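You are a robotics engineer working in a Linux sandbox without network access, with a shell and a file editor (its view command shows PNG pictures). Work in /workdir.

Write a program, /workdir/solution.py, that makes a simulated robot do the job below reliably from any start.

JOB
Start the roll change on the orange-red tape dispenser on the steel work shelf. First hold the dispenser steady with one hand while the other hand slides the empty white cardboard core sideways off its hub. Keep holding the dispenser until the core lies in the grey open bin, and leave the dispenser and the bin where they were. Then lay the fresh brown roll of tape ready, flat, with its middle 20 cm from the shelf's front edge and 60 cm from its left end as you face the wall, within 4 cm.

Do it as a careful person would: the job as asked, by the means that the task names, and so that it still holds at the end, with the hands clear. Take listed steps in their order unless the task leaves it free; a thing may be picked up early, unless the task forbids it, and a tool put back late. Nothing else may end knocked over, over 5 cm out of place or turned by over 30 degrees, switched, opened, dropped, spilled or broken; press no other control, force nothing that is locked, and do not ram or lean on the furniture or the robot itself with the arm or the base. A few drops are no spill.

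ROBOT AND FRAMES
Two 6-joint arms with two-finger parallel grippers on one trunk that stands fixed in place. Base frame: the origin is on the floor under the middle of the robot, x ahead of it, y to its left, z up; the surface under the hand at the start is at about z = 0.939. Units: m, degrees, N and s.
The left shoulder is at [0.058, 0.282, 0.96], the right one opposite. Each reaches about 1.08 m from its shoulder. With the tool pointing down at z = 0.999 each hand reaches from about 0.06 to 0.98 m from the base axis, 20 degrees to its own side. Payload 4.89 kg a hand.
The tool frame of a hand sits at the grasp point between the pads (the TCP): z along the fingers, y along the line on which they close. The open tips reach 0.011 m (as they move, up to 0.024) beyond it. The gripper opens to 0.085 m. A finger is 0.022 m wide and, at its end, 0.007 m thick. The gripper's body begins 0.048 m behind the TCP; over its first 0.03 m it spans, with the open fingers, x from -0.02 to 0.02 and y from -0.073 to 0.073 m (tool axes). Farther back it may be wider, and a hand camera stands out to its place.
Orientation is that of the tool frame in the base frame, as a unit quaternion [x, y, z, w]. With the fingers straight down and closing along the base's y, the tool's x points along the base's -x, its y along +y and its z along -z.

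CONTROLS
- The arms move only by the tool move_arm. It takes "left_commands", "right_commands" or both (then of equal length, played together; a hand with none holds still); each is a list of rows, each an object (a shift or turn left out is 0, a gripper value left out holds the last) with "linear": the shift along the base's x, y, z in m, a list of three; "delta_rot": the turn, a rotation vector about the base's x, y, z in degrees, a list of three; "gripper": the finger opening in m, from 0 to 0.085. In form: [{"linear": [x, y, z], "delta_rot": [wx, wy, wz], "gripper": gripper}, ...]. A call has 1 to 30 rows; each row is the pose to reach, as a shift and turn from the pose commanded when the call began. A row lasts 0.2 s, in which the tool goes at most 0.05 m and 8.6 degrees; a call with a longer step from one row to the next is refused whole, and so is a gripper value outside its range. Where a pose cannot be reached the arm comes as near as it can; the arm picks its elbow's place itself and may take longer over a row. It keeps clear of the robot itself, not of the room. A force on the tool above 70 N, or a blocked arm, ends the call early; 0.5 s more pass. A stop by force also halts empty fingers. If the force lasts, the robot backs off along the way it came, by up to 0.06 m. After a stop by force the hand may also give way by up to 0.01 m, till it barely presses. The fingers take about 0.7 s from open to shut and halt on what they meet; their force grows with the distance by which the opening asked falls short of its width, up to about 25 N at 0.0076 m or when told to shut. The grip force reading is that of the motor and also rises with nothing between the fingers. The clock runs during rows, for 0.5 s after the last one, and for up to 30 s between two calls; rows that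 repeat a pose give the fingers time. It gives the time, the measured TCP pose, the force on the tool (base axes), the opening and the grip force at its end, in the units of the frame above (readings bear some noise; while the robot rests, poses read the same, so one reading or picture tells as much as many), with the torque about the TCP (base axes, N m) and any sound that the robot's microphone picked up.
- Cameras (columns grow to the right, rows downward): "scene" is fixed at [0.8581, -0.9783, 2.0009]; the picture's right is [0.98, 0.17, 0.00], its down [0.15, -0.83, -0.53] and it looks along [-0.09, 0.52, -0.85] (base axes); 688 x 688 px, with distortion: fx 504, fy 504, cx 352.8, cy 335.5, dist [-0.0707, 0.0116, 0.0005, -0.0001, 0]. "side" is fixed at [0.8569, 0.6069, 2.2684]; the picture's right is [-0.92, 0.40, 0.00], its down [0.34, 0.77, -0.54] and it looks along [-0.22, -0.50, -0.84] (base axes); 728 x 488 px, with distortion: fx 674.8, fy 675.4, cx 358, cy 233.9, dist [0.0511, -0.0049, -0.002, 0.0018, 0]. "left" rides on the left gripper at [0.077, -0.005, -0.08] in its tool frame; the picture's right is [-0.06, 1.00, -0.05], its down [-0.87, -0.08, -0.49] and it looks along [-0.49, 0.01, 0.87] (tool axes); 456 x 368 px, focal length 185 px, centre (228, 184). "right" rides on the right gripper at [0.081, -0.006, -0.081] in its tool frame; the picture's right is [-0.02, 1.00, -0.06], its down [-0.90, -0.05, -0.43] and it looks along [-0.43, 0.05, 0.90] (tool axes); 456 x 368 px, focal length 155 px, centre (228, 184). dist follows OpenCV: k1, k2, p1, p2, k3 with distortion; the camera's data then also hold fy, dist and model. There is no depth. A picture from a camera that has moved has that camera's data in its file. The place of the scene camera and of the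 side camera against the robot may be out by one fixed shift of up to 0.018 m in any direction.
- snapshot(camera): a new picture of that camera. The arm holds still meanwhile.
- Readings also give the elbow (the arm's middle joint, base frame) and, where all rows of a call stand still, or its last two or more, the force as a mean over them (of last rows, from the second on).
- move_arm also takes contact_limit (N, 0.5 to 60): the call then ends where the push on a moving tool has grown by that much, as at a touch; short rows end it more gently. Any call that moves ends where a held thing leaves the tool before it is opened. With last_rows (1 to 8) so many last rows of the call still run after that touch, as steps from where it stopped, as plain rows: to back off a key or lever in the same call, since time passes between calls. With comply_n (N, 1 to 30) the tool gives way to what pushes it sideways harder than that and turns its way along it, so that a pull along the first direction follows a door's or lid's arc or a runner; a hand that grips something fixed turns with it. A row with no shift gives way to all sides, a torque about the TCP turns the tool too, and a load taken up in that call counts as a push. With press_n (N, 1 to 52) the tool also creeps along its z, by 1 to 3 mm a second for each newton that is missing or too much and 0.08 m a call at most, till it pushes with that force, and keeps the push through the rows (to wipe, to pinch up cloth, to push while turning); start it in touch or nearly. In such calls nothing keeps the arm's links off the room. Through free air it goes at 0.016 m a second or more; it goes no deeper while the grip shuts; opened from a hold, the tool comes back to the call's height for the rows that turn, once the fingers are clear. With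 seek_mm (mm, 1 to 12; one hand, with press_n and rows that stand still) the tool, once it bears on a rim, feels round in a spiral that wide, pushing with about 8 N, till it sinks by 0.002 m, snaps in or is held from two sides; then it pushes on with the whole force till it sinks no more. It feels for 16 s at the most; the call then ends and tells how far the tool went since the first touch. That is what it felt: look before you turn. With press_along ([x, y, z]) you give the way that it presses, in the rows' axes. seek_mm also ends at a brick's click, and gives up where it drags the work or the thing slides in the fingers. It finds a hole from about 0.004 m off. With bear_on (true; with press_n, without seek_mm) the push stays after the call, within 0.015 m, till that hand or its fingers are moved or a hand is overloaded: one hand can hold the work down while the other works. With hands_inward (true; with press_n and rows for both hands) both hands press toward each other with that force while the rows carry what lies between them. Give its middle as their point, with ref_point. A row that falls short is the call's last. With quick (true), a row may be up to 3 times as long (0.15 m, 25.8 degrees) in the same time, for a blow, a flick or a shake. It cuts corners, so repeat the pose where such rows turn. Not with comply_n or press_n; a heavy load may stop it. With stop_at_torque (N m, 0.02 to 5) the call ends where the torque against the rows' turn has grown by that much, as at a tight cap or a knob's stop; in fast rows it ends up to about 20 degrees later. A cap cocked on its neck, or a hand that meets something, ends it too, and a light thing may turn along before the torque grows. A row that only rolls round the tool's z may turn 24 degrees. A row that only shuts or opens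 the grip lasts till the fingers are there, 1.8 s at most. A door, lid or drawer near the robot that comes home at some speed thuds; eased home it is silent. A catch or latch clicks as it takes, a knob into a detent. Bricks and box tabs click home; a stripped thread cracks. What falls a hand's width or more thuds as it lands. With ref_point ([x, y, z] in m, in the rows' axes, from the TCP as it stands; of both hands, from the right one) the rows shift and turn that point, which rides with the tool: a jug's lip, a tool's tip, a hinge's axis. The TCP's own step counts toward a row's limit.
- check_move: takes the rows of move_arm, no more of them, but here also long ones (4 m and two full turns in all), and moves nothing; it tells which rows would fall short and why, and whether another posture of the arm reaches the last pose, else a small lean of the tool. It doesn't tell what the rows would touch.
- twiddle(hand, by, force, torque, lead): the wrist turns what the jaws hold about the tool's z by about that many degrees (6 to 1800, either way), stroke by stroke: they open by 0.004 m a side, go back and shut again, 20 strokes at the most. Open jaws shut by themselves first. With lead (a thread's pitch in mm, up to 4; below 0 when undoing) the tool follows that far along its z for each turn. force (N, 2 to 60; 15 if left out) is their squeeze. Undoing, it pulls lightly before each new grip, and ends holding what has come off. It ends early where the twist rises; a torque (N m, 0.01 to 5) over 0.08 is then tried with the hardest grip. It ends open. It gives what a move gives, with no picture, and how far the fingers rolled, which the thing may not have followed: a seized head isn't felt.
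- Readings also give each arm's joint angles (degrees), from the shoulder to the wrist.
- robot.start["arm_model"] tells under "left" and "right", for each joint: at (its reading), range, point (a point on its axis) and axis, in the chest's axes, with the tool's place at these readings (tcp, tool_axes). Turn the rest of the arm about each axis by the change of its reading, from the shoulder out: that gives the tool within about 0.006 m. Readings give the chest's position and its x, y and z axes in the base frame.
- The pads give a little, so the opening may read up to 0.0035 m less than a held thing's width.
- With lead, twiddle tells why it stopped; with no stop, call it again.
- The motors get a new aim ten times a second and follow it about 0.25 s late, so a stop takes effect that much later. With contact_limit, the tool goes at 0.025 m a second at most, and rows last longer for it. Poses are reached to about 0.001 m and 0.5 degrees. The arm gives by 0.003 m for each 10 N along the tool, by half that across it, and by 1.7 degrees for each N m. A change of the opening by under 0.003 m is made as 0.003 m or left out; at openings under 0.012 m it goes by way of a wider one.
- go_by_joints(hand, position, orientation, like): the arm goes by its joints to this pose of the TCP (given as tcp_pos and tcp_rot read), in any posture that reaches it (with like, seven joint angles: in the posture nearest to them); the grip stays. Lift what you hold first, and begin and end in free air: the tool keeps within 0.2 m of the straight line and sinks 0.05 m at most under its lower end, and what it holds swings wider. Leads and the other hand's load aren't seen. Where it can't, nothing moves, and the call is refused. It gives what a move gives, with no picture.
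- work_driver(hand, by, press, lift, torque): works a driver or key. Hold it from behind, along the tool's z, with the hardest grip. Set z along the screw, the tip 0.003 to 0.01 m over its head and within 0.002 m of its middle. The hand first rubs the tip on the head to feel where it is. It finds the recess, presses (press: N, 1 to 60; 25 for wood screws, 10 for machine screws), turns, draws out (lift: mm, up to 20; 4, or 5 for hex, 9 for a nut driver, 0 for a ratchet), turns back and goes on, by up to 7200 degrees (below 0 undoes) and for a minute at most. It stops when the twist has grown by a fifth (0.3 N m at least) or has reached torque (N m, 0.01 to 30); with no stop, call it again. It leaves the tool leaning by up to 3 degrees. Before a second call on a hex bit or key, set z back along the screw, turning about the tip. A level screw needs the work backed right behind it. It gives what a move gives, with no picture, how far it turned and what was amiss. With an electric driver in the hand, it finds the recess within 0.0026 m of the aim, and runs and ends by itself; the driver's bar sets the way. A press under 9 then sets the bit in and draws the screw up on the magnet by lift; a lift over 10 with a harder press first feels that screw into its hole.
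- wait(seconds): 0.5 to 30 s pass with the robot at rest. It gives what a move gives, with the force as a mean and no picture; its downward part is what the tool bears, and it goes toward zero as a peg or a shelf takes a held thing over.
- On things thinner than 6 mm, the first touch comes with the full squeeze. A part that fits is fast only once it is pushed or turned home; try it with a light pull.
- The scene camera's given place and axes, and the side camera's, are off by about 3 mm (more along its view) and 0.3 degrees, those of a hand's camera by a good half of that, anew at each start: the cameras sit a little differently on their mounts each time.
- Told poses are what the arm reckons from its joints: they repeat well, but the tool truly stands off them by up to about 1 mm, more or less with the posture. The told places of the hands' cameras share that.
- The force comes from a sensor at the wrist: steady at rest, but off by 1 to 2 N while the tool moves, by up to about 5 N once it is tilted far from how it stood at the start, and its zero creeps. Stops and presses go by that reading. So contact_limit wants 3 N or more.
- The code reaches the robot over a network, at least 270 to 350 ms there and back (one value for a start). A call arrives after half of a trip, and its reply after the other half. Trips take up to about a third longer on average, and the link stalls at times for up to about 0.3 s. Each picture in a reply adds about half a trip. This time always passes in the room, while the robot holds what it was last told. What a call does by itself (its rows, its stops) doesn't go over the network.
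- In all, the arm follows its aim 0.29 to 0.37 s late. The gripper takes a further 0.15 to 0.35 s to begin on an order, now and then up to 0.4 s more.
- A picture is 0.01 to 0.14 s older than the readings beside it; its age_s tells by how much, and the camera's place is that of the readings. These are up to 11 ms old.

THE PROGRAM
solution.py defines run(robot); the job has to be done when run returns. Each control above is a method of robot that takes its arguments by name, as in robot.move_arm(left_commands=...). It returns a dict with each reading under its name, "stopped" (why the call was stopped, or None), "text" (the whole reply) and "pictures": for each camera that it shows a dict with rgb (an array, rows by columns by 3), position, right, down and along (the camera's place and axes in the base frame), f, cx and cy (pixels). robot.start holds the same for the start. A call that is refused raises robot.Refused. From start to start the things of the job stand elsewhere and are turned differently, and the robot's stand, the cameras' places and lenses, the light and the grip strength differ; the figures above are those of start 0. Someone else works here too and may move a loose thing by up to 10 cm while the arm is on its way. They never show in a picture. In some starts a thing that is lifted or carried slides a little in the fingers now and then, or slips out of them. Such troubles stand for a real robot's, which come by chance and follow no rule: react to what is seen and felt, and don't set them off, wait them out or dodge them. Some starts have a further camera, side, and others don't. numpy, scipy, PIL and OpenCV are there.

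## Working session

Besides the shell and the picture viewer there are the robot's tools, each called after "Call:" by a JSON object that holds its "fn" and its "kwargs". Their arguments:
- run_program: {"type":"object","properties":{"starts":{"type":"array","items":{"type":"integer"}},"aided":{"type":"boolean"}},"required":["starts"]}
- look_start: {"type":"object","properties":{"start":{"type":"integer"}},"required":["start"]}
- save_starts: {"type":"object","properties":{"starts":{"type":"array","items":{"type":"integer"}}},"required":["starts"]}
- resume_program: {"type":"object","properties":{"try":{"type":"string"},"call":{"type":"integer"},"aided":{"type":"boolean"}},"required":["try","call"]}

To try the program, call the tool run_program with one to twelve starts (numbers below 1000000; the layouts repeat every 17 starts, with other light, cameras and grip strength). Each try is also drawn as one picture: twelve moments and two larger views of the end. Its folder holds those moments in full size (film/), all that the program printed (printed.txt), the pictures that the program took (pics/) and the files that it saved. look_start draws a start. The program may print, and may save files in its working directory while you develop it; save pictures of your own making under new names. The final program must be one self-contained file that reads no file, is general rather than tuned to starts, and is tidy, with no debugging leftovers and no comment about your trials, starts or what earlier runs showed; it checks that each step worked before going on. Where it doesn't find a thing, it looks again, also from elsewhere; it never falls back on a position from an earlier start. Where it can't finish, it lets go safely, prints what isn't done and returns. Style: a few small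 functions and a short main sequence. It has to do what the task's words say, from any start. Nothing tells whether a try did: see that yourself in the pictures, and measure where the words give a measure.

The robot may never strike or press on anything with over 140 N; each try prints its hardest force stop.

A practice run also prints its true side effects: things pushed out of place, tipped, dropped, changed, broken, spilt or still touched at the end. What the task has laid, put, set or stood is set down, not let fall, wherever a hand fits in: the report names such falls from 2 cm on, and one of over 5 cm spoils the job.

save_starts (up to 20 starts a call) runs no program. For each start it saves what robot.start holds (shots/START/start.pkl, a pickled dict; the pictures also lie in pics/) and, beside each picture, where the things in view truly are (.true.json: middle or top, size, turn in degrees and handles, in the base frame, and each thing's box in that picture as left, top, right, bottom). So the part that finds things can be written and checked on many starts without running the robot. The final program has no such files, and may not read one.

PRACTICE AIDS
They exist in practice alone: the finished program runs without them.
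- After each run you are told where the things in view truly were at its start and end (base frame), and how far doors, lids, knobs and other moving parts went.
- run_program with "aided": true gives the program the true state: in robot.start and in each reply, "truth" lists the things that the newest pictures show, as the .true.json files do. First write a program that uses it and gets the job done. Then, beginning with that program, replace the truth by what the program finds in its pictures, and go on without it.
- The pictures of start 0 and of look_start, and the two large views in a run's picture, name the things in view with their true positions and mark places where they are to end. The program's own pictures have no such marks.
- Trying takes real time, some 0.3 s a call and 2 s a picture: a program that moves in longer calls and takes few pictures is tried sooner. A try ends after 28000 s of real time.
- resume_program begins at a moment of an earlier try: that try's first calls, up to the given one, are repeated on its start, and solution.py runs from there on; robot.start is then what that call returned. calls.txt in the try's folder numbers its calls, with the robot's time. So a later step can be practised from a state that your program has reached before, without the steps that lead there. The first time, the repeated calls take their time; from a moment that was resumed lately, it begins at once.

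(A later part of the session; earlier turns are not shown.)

Call:
{"fn": "run_program", "kwargs": {"starts": [641125,279485,16309,816313,243159,456425,313082,204555]}}

```text
start 641125: the program ran to its end; ended at 188 s after 79 calls; force stops 0; side effects: none; picture: runs/031_start641125/film.png
truly, at the start (base frame, m): tape dispenser middle [0.619, 0.224, 0.957], turned -77.0 degrees; empty tape core middle [0.575, 0.21, 0.977], turned 13.0 degrees; core bin top [0.796, -0.272, 0.937], turned -150.0 degrees; roll of packing tape middle [0.511, -0.171, 0.957], turned -85.0 degrees; front work shelf top [0.521, -0.442, 0.933], turned -92.0 degrees; tape end middle [0.563, -0.172, 0.957], turned to -0.0 degrees (shut 0.0, open 110.0); tape end middle [0.558, -0.15, 0.957], turned to -0.0 degrees (shut 0.0, open 110.0); brown tape end middle [0.546, -0.133, 0.957], turned to 0.0 degrees (shut 0.0, open 110.0); right hub arm middle [0.591, 0.234, 0.978], turned to -0.0 degrees (shut 0.0, open 42.0); core bin middle [0.796, -0.272, 0.995], turned -150.0 degrees; right tape roller middle [0.699, 0.243, 0.949], turned to 0.0 degrees (shut 0.0, open 360.0); roll of packing tape middle [0.677, -0.502, 0.957], turned 108.0 degrees
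truly, at the end (base frame, m): tape dispenser middle [0.619, 0.224, 0.957], turned -77.0 degrees; empty tape core middle [0.779, -0.217, 0.978], turned 73.0 degrees; core bin top [0.796, -0.272, 0.937], turned -150.0 degrees; roll of packing tape middle [0.606, -0.017, 0.957], turned -86.0 degrees; front work shelf top [0.521, -0.442, 0.933], turned -92.0 degrees; right hub arm middle [0.591, 0.234, 0.978], turned to -0.0 degrees (shut 0.0, open 42.0); tape end middle [0.658, -0.019, 0.957], turned to 0.0 degrees (shut 0.0, open 110.0); tape end middle [0.654, 0.003, 0.957], turned to 0.0 degrees (shut 0.0, open 110.0); brown tape end middle [0.642, 0.021, 0.957], turned to 0.0 degrees (shut 0.0, open 110.0); right tape roller middle [0.699, 0.243, 0.949], turned to 0.0 degrees (shut 0.0, open 360.0); core bin middle [0.796, -0.272, 0.995], turned -150.0 degrees
truly, parts that move: tape end turns from 0 (shut) to 110 (open) degrees: -0 at the start, -0 to -0 on the way, -0 at the end; tape end turns from 0 (shut) to 110 (open) degrees: -0 at the start, -0 to -0 on the way, -0 at the end; brown tape end turns from 0 (shut) to 110 (open) degrees: 0 at the start, 0 to 0 on the way, 0 at the end; right hub arm turns from 0 (shut) to 42 (open) degrees: -0 at the start, -0 to 4.2 on the way, -0 at the end; right tape roller turns from 0 (shut) to 360 (open) degrees: 0 at the start, 0 to 0 on the way, 0 at the end; tape end turns from 0 (shut) to 110 (open) degrees: 0 at the start, 0 to 0 on the way, 0 at the end; tape end turns from 0 (shut) to 110 (open) degrees: 0 at the start, 0 to 0 on the way, 0 at the end; tape end turns from 0 (shut) to 110 (open) degrees: -0 at the start, -0 to -0 on the way, -0 at the end
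Done: the core lies in the bin and the fresh roll is ready.

start 279485: the program ran to its end; ended at 189 s after 79 calls; force stops 0; side effects: none; picture: runs/031_start279485/film.png
truly, at the start (base frame, m): tape dispenser middle [0.602, 0.267, 0.959], turned -84.0 degrees; empty tape core middle [0.557, 0.258, 0.98], turned 6.0 degrees; core bin top [0.963, -0.294, 0.939], turned -44.0 degrees; roll of packing tape middle [0.569, -0.371, 0.959], turned -85.0 degrees; front work shelf top [0.522, -0.404, 0.936], turned -91.0 degrees; right hub arm middle [0.575, 0.281, 0.98], turned to -0.0 degrees (shut 0.0, open 42.0); right tape roller middle [0.684, 0.275, 0.952], turned to 0.0 degrees (shut 0.0, open 360.0)
truly, at the end (base frame, m): tape dispenser middle [0.602, 0.267, 0.959], turned -84.0 degrees; empty tape core middle [0.983, -0.27, 0.98], turned -1.0 degrees; core bin top [0.963, -0.294, 0.94], turned -44.0 degrees; roll of packing tape middle [0.609, 0.02, 0.959], turned -85.0 degrees; front work shelf top [0.522, -0.404, 0.936], turned -91.0 degrees; right hub arm middle [0.575, 0.281, 0.98], turned to -0.0 degrees (shut 0.0, open 42.0); right tape roller middle [0.684, 0.275, 0.952], turned to -0.0 degrees (shut 0.0, open 360.0)
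truly, parts that move: right hub arm turns from 0 (shut) to 42 (open) degrees: -0 at the start, -0 to 4.4 on the way, -0 at the end; right tape roller turns from 0 (shut) to 360 (open) degrees: 0 at the start, 0 to 0 on the way, -0 at the end; brown tape end turns from 0 (shut) to 110 (open) degrees: 0 at the start, 0 to 0 on the way, 0 at the end; tape end turns from 0 (shut) to 110 (open) degrees: -0 at the start, -0 to -0 on the way, -0 at the end; right tape end turns from 0 (shut) to 110 (open) degrees: 0 at the start, 0 to 0 on the way, 0 at the end; tape end turns from 0 (shut) to 110 (open) degrees: -0 at the start, -0 to -0 on the way, -0 at the end; tape end turns from 0 (shut) to 110 (open) degrees: -0 at the start, -0 to -0 on the way, -0 at the end; tape end turns from 0 (shut) to 110 (open) degrees: -0 at the start, -0 to -0 on the way, -0 at the end
Done: the core lies in the bin and the fresh roll is ready.

start 16309: the program ran to its end; ended at 183 s after 76 calls; force stops 0; side effects: none; picture: runs/031_start16309/film.png
truly, at the start (base frame, m): tape dispenser middle [0.576, 0.241, 0.973], turned -90.0 degrees; empty tape core middle [0.531, 0.237, 0.993], turned -1.0 degrees; core bin top [0.988, -0.227, 0.953], turned 148.0 degrees; roll of packing tape middle [0.638, -0.206, 0.973], turned -56.0 degrees; front work shelf top [0.592, -0.431, 0.949], turned -84.0 degrees; right hub arm middle [0.551, 0.258, 0.994], turned to -0.0 degrees (shut 0.0, open 42.0); right tape roller middle [0.659, 0.241, 0.965], turned to 0.0 degrees (shut 0.0, open 360.0)
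truly, at the end (base frame, m): tape dispenser middle [0.576, 0.242, 0.973], turned -90.0 degrees; empty tape core middle [1.003, -0.212, 0.994], turned 7.0 degrees; core bin top [0.988, -0.227, 0.953], turned 148.0 degrees; roll of packing tape middle [0.62, 0.001, 0.973], turned -56.0 degrees; front work shelf top [0.592, -0.431, 0.949], turned -84.0 degrees; right hub arm middle [0.551, 0.258, 0.994], turned to -0.0 degrees (shut 0.0, open 42.0); right tape roller middle [0.659, 0.241, 0.965], turned to -0.0 degrees (shut 0.0, open 360.0); roll of packing tape middle [0.781, -0.415, 0.973], turned 116.0 degrees
truly, parts that move: right hub arm turns from 0 (shut) to 42 (open) degrees: -0 at the start, -0 to 4.1 on the way, -0 at the end; right tape roller turns from 0 (shut) to 360 (open) degrees: 0 at the start, 0 to 0 on the way, -0 at the end; tape end turns from 0 (shut) to 110 (open) degrees: -0 at the start, -0 to -0 on the way, -0 at the end; tape end turns from 0 (shut) to 110 (open) degrees: -0 at the start, -0 to -0 on the way, -0 at the end; tape end turns from 0 (shut) to 110 (open) degrees: 0 at the start, 0 to 0 on the way, 0 at the end; tape end turns from 0 (shut) to 110 (open) degrees: -0 at the start, -0 to -0 on the way, -0 at the end; tape end turns from 0 (shut) to 110 (open) degrees: -0 at the start, -0 to -0 on the way, -0 at the end; brown tape end turns from 0 (shut) to 110 (open) degrees: 0 at the start, 0 to 0 on the way, 0 at the end
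Done: the core lies in the bin and the fresh roll is ready.

start 816313: the program ran to its end; ended at 196 s after 78 calls; force stops 0; side effects: none; picture: runs/031_start816313/film.png
truly, at the start (base frame, m): tape dispenser middle [0.595, 0.254, 0.969], turned -72.0 degrees; empty tape core middle [0.553, 0.236, 0.989], turned 17.0 degrees; roll of packing tape middle [0.46, -0.136, 0.969], turned -95.0 degrees; front work shelf top [0.539, -0.418, 0.945], turned -89.0 degrees; brown tape end middle [0.501, -0.105, 0.969], turned to -0.0 degrees (shut 0.0, open 110.0); tape end middle [0.51, -0.124, 0.969], turned to -0.0 degrees (shut 0.0, open 110.0); right hub arm middle [0.567, 0.262, 0.99], turned to -0.0 degrees (shut 0.0, open 42.0); right tape roller middle [0.674, 0.279, 0.961], turned to 0.0 degrees (shut 0.0, open 360.0)
truly, at the end (base frame, m): tape dispenser middle [0.595, 0.254, 0.969], turned -72.0 degrees; empty tape core middle [0.969, -0.14, 0.989], turned -106.0 degrees; roll of packing tape middle [0.609, 0.011, 0.969], turned -95.0 degrees; front work shelf top [0.539, -0.418, 0.945], turned -89.0 degrees; right hub arm middle [0.566, 0.262, 0.99], turned to -0.0 degrees (shut 0.0, open 42.0); tape end middle [0.659, 0.023, 0.969], turned to 0.0 degrees (shut 0.0, open 110.0); brown tape end middle [0.65, 0.043, 0.969], turned to 0.0 degrees (shut 0.0, open 110.0); right tape roller middle [0.674, 0.28, 0.961], turned to -0.1 degrees (shut 0.0, open 360.0); core bin middle [0.931, -0.154, 1.007], turned -64.0 degrees; tape end middle [0.593, -0.464, 0.969], turned to 0.0 degrees (shut 0.0, open 110.0)
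truly, parts that move: brown tape end turns from 0 (shut) to 110 (open) degrees: -0 at the start, -0 to -0 on the way, 0 at the end; tape end turns from 0 (shut) to 110 (open) degrees: -0 at the start, -0 to -0 on the way, 0 at the end; right hub arm turns from 0 (shut) to 42 (open) degrees: -0 at the start, -0 to 4.5 on the way, -0 at the end; right tape roller turns from 0 (shut) to 360 (open) degrees: 0 at the start, -0.1 to 0 on the way, -0.1 at the end; tape end turns from 0 (shut) to 110 (open) degrees: -0 at the start, -0 to -0 on the way, -0 at the end; tape end turns from 0 (shut) to 110 (open) degrees: -0 at the start, -0 to -0 on the way, -0 at the end; tape end turns from 0 (shut) to 110 (open) degrees: 0 at the start, 0 to 0 on the way, 0 at the end; tape end turns from 0 (shut) to 110 (open) degrees: 0 at the start, 0 to 0 on the way, 0 at the end
Done: the core lies in the bin and the fresh roll is ready.

start 243159: the program ran to its end; ended at 192 s after 79 calls; force stops 0; side effects: none; picture: runs/031_start243159/film.png
truly, at the start (base frame, m): tape dispenser middle [0.586, 0.288, 0.972], turned -103.0 degrees; empty tape core middle [0.541, 0.294, 0.992], turned -13.0 degrees; core bin top [0.927, -0.16, 0.952], turned 136.0 degrees; roll of packing tape middle [0.537, -0.252, 0.972], turned -55.0 degrees; front work shelf top [0.55, -0.383, 0.948], turned -88.0 degrees; right hub arm middle [0.565, 0.309, 0.993], turned to -0.0 degrees (shut 0.0, open 42.0); right tape roller middle [0.667, 0.269, 0.964], turned to 0.0 degrees (shut 0.0, open 360.0); roll of packing tape middle [0.689, -0.432, 0.972], turned 112.0 degrees
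truly, at the end (base frame, m): tape dispenser middle [0.586, 0.288, 0.972], turned -103.0 degrees; empty tape core middle [0.939, -0.143, 0.993], turned 2.0 degrees; core bin top [0.927, -0.16, 0.952], turned 136.0 degrees; roll of packing tape middle [0.608, 0.049, 0.972], turned -55.0 degrees; front work shelf top [0.55, -0.383, 0.948], turned -88.0 degrees; right hub arm middle [0.565, 0.309, 0.993], turned to -0.0 degrees (shut 0.0, open 42.0); right tape roller middle [0.666, 0.27, 0.964], turned to -0.0 degrees (shut 0.0, open 360.0); core bin middle [0.927, -0.16, 1.011], turned 136.0 degrees
truly, parts that move: right hub arm turns from 0 (shut) to 42 (open) degrees: -0 at the start, -0 to 3.8 on the way, -0 at the end; right tape roller turns from 0 (shut) to 360 (open) degrees: 0 at the start, 0 to 0 on the way, -0 at the end; tape end turns from 0 (shut) to 110 (open) degrees: -0 at the start, -0 to -0 on the way, -0 at the end; tape end turns from 0 (shut) to 110 (open) degrees: -0 at the start, -0 to -0 on the way, -0 at the end; tape end turns from 0 (shut) to 110 (open) degrees: -0 at the start, -0 to -0 on the way, -0 at the end; tape end turns from 0 (shut) to 110 (open) degrees: -0 at the start, -0 to -0 on the way, -0 at the end; tape end turns from 0 (shut) to 110 (open) degrees: -0 at the start, -0 to -0 on the way, -0 at the end; tape end turns from 0 (shut) to 110 (open) degrees: -0 at the start, -0 to -0 on the way, -0 at the end
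Done: the core lies in the bin and the fresh roll is ready.

start 456425: the program ran to its end; ended at 182 s after 76 calls; force stops 0; side effects: none; picture: runs/031_start456425/film.png
truly, at the start (base frame, m): tape dispenser middle [0.589, 0.227, 0.968], turned -79.0 degrees; empty tape core middle [0.545, 0.214, 0.988], turned 11.0 degrees; core bin top [0.994, -0.26, 0.948], turned -23.0 degrees; roll of packing tape middle [0.564, -0.144, 0.968], turned -83.0 degrees; front work shelf top [0.535, -0.427, 0.944], turned -88.0 degrees; right hub arm middle [0.562, 0.238, 0.989], turned to -0.0 degrees (shut 0.0, open 42.0); brown tape end middle [0.598, -0.105, 0.968], turned to 0.0 degrees (shut 0.0, open 110.0); tape end middle [0.611, -0.122, 0.968], turned to -0.0 degrees (shut 0.0, open 110.0); right tape roller middle [0.67, 0.242, 0.96], turned to 0.0 degrees (shut 0.0, open 360.0)
truly, at the end (base frame, m): tape dispenser middle [0.589, 0.227, 0.968], turned -79.0 degrees; empty tape core middle [1.036, -0.213, 0.988], turned 15.0 degrees; core bin top [0.994, -0.26, 0.948], turned -23.0 degrees; roll of packing tape middle [0.593, 0.008, 0.968], turned -83.0 degrees; front work shelf top [0.535, -0.427, 0.944], turned -88.0 degrees; right hub arm middle [0.562, 0.238, 0.989], turned to -0.0 degrees (shut 0.0, open 42.0); tape end middle [0.641, 0.03, 0.968], turned to 0.0 degrees (shut 0.0, open 110.0); brown tape end middle [0.628, 0.047, 0.968], turned to 0.0 degrees (shut 0.0, open 110.0); right tape roller middle [0.67, 0.242, 0.96], turned to 0.0 degrees (shut 0.0, open 360.0)
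truly, parts that move: right hub arm turns from 0 (shut) to 42 (open) degrees: -0 at the start, -0 to 4 on the way, -0 at the end; brown tape end turns from 0 (shut) to 110 (open) degrees: 0 at the start, 0 to 0 on the way, 0 at the end; tape end turns from 0 (shut) to 110 (open) degrees: -0 at the start, -0 to -0 on the way, 0 at the end; right tape roller turns from 0 (shut) to 360 (open) degrees: 0 at the start, 0 to 0 on the way, 0 at the end; tape end turns from 0 (shut) to 110 (open) degrees: -0 at the start, -0 to -0 on the way, -0 at the end; tape end turns from 0 (shut) to 110 (open) degrees: 0 at the start, 0 to 0 on the way, 0 at the end; tape end turns from 0 (shut) to 110 (open) degrees: 0 at the start, 0 to 0 on the way, 0 at the end; blue hub arm turns from 0 (shut) to 42 (open) degrees: 1.6 at the start, 1.6 to 1.6 on the way, 1.6 at the end
Done: the core lies in the bin and the fresh roll is ready.

start 313082: the program ran to its end; ended at 172 s after 70 calls; force stops 0; side effects: none; picture: runs/031_start313082/film.png
truly, at the start (base frame, m): tape dispenser middle [0.559, 0.234, 0.956], turned -75.0 degrees; empty tape core middle [0.516, 0.217, 0.976], turned 15.0 degrees; core bin top [0.723, -0.351, 0.936], turned -53.0 degrees; roll of packing tape middle [0.517, -0.254, 0.956], turned -70.0 degrees; front work shelf top [0.502, -0.434, 0.932], turned -90.0 degrees; right hub arm middle [0.531, 0.243, 0.977], turned to -0.0 degrees (shut 0.0, open 42.0); core bin middle [0.723, -0.351, 0.994], turned -53.0 degrees; right tape roller middle [0.639, 0.255, 0.948], turned to 0.0 degrees (shut 0.0, open 360.0)
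truly, at the end (base frame, m): tape dispenser middle [0.559, 0.233, 0.956], turned -75.0 degrees; empty tape core middle [0.758, -0.324, 0.977], turned -13.0 degrees; roll of packing tape middle [0.578, -0.007, 0.956], turned -71.0 degrees; front work shelf top [0.502, -0.434, 0.932], turned -90.0 degrees; right hub arm middle [0.531, 0.242, 0.977], turned to -0.0 degrees (shut 0.0, open 42.0); right tape roller middle [0.639, 0.255, 0.948], turned to 0.0 degrees (shut 0.0, open 360.0); brown tape end middle [0.603, 0.039, 0.956], turned to 0.0 degrees (shut 0.0, open 110.0); core bin middle [0.723, -0.351, 0.995], turned -53.0 degrees
truly, parts that move: right hub arm turns from 0 (shut) to 42 (open) degrees: -0 at the start, -0 to 4.5 on the way, -0 at the end; right tape roller turns from 0 (shut) to 360 (open) degrees: 0 at the start, 0 to 0 on the way, 0 at the end; tape end turns from 0 (shut) to 110 (open) degrees: -0 at the start, -0 to -0 on the way, -0 at the end; tape end turns from 0 (shut) to 110 (open) degrees: -0 at the start, -0 to -0 on the way, -0 at the end; tape end turns from 0 (shut) to 110 (open) degrees: 0 at the start, 0 to 0 on the way, 0 at the end; tape end turns from 0 (shut) to 110 (open) degrees: -0 at the start, -0 to -0 on the way, -0 at the end; tape end turns from 0 (shut) to 110 (open) degrees: -0 at the start, -0 to -0 on the way, -0 at the end; tape end turns from 0 (shut) to 110 (open) degrees: -0 at the start, -0 to -0 on the way, -0 at the end
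Done: the core lies in the bin and the fresh roll is ready.

start 204555: the program ran to its end; ended at 166 s after 70 calls; force stops 0; side effects: none; picture: runs/031_start204555/film.png
truly, at the start (base frame, m): tape dispenser middle [0.607, 0.193, 0.961], turned -90.0 degrees; empty tape core middle [0.562, 0.189, 0.981], turned 0.0 degrees; core bin top [0.821, -0.246, 0.941], turned -173.0 degrees; roll of packing tape middle [0.588, -0.234, 0.961], turned -79.0 degrees; front work shelf top [0.51, -0.46, 0.937], turned -92.0 degrees; right hub arm middle [0.582, 0.209, 0.982], turned to -0.0 degrees (shut 0.0, open 42.0); brown tape end middle [0.62, -0.193, 0.961], turned to 0.0 degrees (shut 0.0, open 110.0); tape end middle [0.634, -0.209, 0.961], turned to -0.0 degrees (shut 0.0, open 110.0); right tape roller middle [0.69, 0.193, 0.953], turned to 0.0 degrees (shut 0.0, open 360.0)
truly, at the end (base frame, m): tape dispenser middle [0.607, 0.194, 0.961], turned -90.0 degrees; empty tape core middle [0.827, -0.217, 0.982], turned -38.0 degrees; core bin top [0.821, -0.246, 0.941], turned -173.0 degrees; roll of packing tape middle [0.601, -0.036, 0.961], turned -80.0 degrees; front work shelf top [0.51, -0.46, 0.937], turned -92.0 degrees; right hub arm middle [0.582, 0.21, 0.982], turned to -0.0 degrees (shut 0.0, open 42.0); tape end middle [0.647, -0.011, 0.961], turned to -0.0 degrees (shut 0.0, open 110.0); brown tape end middle [0.633, 0.005, 0.961], turned to 0.0 degrees (shut 0.0, open 110.0); right tape roller middle [0.69, 0.193, 0.953], turned to 0.0 degrees (shut 0.0, open 360.0); core bin middle [0.821, -0.246, 0.999], turned -173.0 degrees
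truly, parts that move: right hub arm turns from 0 (shut) to 42 (open) degrees: -0 at the start, -0 to 4.2 on the way, -0 at the end; brown tape end turns from 0 (shut) to 110 (open) degrees: 0 at the start, 0 to 0 on the way, 0 at the end; tape end turns from 0 (shut) to 110 (open) degrees: -0 at the start, -0 to -0 on the way, -0 at the end; right tape roller turns from 0 (shut) to 360 (open) degrees: 0 at the start, 0 to 0 on the way, 0 at the end; tape end turns from 0 (shut) to 110 (open) degrees: -0 at the start, -0 to -0 on the way, -0 at the end; tape end turns from 0 (shut) to 110 (open) degrees: -0 at the start, -0 to -0 on the way, -0 at the end; tape end turns from 0 (shut) to 110 (open) degrees: -0 at the start, -0 to -0 on the way, -0 at the end; tape end turns from 0 (shut) to 110 (open) degrees: -0 at the start, -0 to -0 on the way, -0 at the end
Done: the core lies in the bin and the fresh roll is ready.
```

```bash
cd /workdir && cmp solution.py old/solution_030.py && echo same && wc -l solution.py && grep -nE "open\(|pickle|truth|imwrite|\.save\(|DEBUG|debug" solution.py; ls runs | tail -20; ls runs/031_start204555
```

```text
same
716 solution.py
029_start179
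029_start180
029_start192
030_start115297
030_start127837
030_start176456
030_start276403
030_start415920
030_start425902
030_start524296
030_start59478
030_start607497
031_start16309
031_start204555
031_start243159
031_start279485
031_start313082
031_start456425
031_start641125
031_start816313
calls.txt
film
film.png
pics
printed.txt
solution.py
```

View /workdir/runs/031_start204555/film.png

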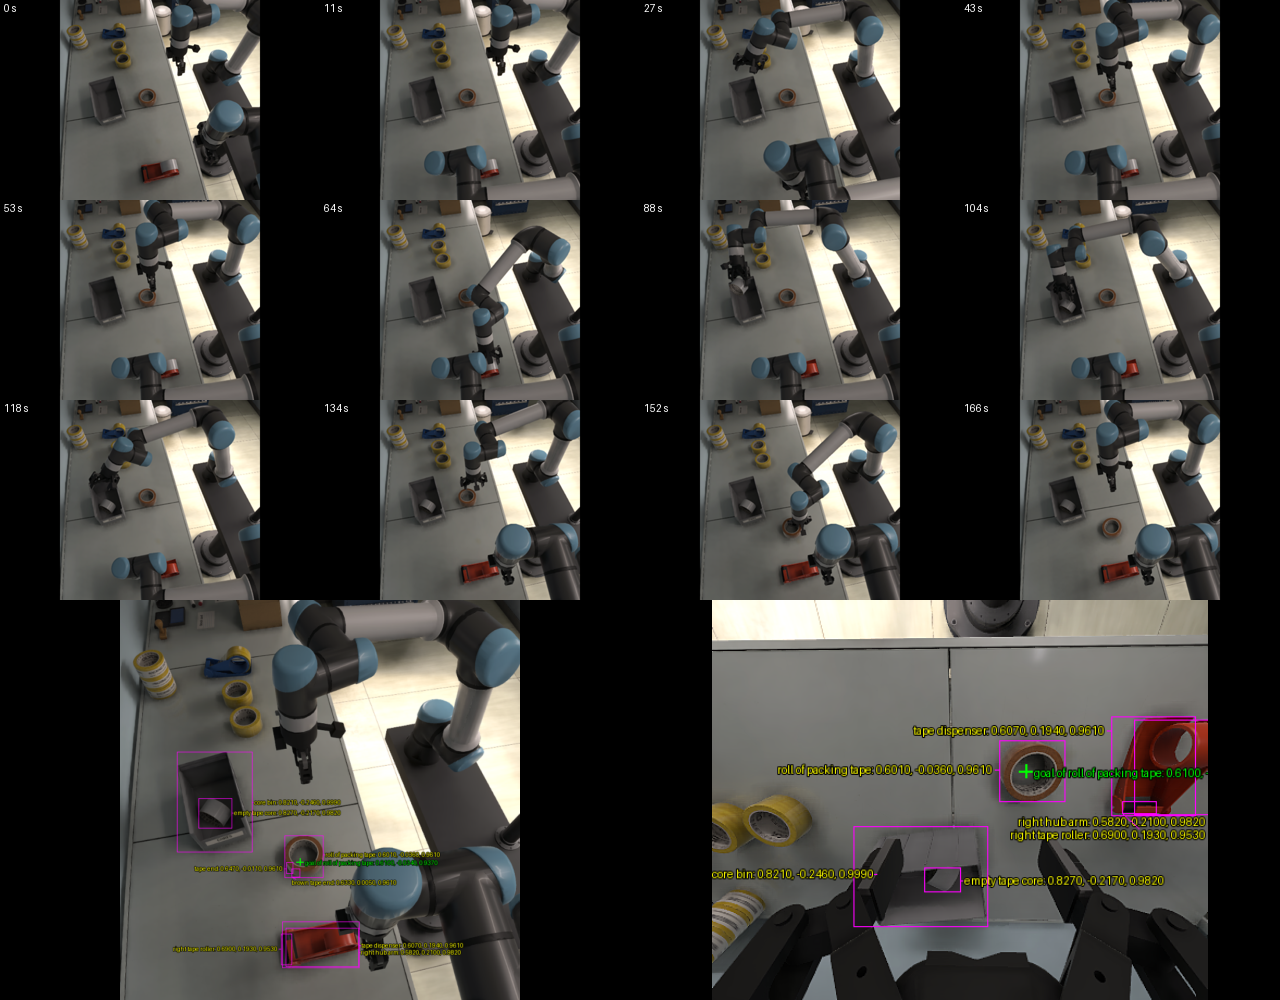

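```bash
cd /workdir && for d in runs/030_* runs/031_*; do echo "== $d  $(cmp -s $d/solution.py solution.py && echo same-program)  calls: $(wc -l < $d/calls.txt)"; cat $d/printed.txt; grep -iE "thud|slip|left the|stopp|crack" $d/calls.txt | head -3; done
```

```text
== runs/030_start115297  same-program  calls: 73
Done: the core lies in the bin and the fresh roll is ready.
== runs/030_start127837  same-program  calls: 76
Done: the core lies in the bin and the fresh roll is ready.
== runs/030_start176456  same-program  calls: 70
Done: the core lies in the bin and the fresh roll is ready.
== runs/030_start276403  same-program  calls: 79
Done: the core lies in the bin and the fresh roll is ready.
== runs/030_start415920  same-program  calls: 73
Done: the core lies in the bin and the fresh roll is ready.
== runs/030_start425902  same-program  calls: 72
Done: the core lies in the bin and the fresh roll is ready.
== runs/030_start524296  same-program  calls: 70
Done: the core lies in the bin and the fresh roll is ready.
== runs/030_start59478  same-program  calls: 76
Done: the core lies in the bin and the fresh roll is ready.
== runs/030_start607497  same-program  calls: 70
Done: the core lies in the bin and the fresh roll is ready.
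== runs/031_start16309  same-program  calls: 76
Done: the core lies in the bin and the fresh roll is ready.
== runs/031_start204555  same-program  calls: 70
Done: the core lies in the bin and the fresh roll is ready.
== runs/031_start243159  same-program  calls: 79
Done: the core lies in the bin and the fresh roll is ready.
== runs/031_start279485  same-program  calls: 79
Done: the core lies in the bin and the fresh roll is ready.
== runs/031_start313082  same-program  calls: 70
Done: the core lies in the bin and the fresh roll is ready.
== runs/031_start456425  same-program  calls: 76
Done: the core lies in the bin and the fresh roll is ready.
== runs/031_start641125  same-program  calls: 79
Done: the core lies in the bin and the fresh roll is ready.
== runs/031_start816313  same-program  calls: 78
Done: the core lies in the bin and the fresh roll is ready.
```

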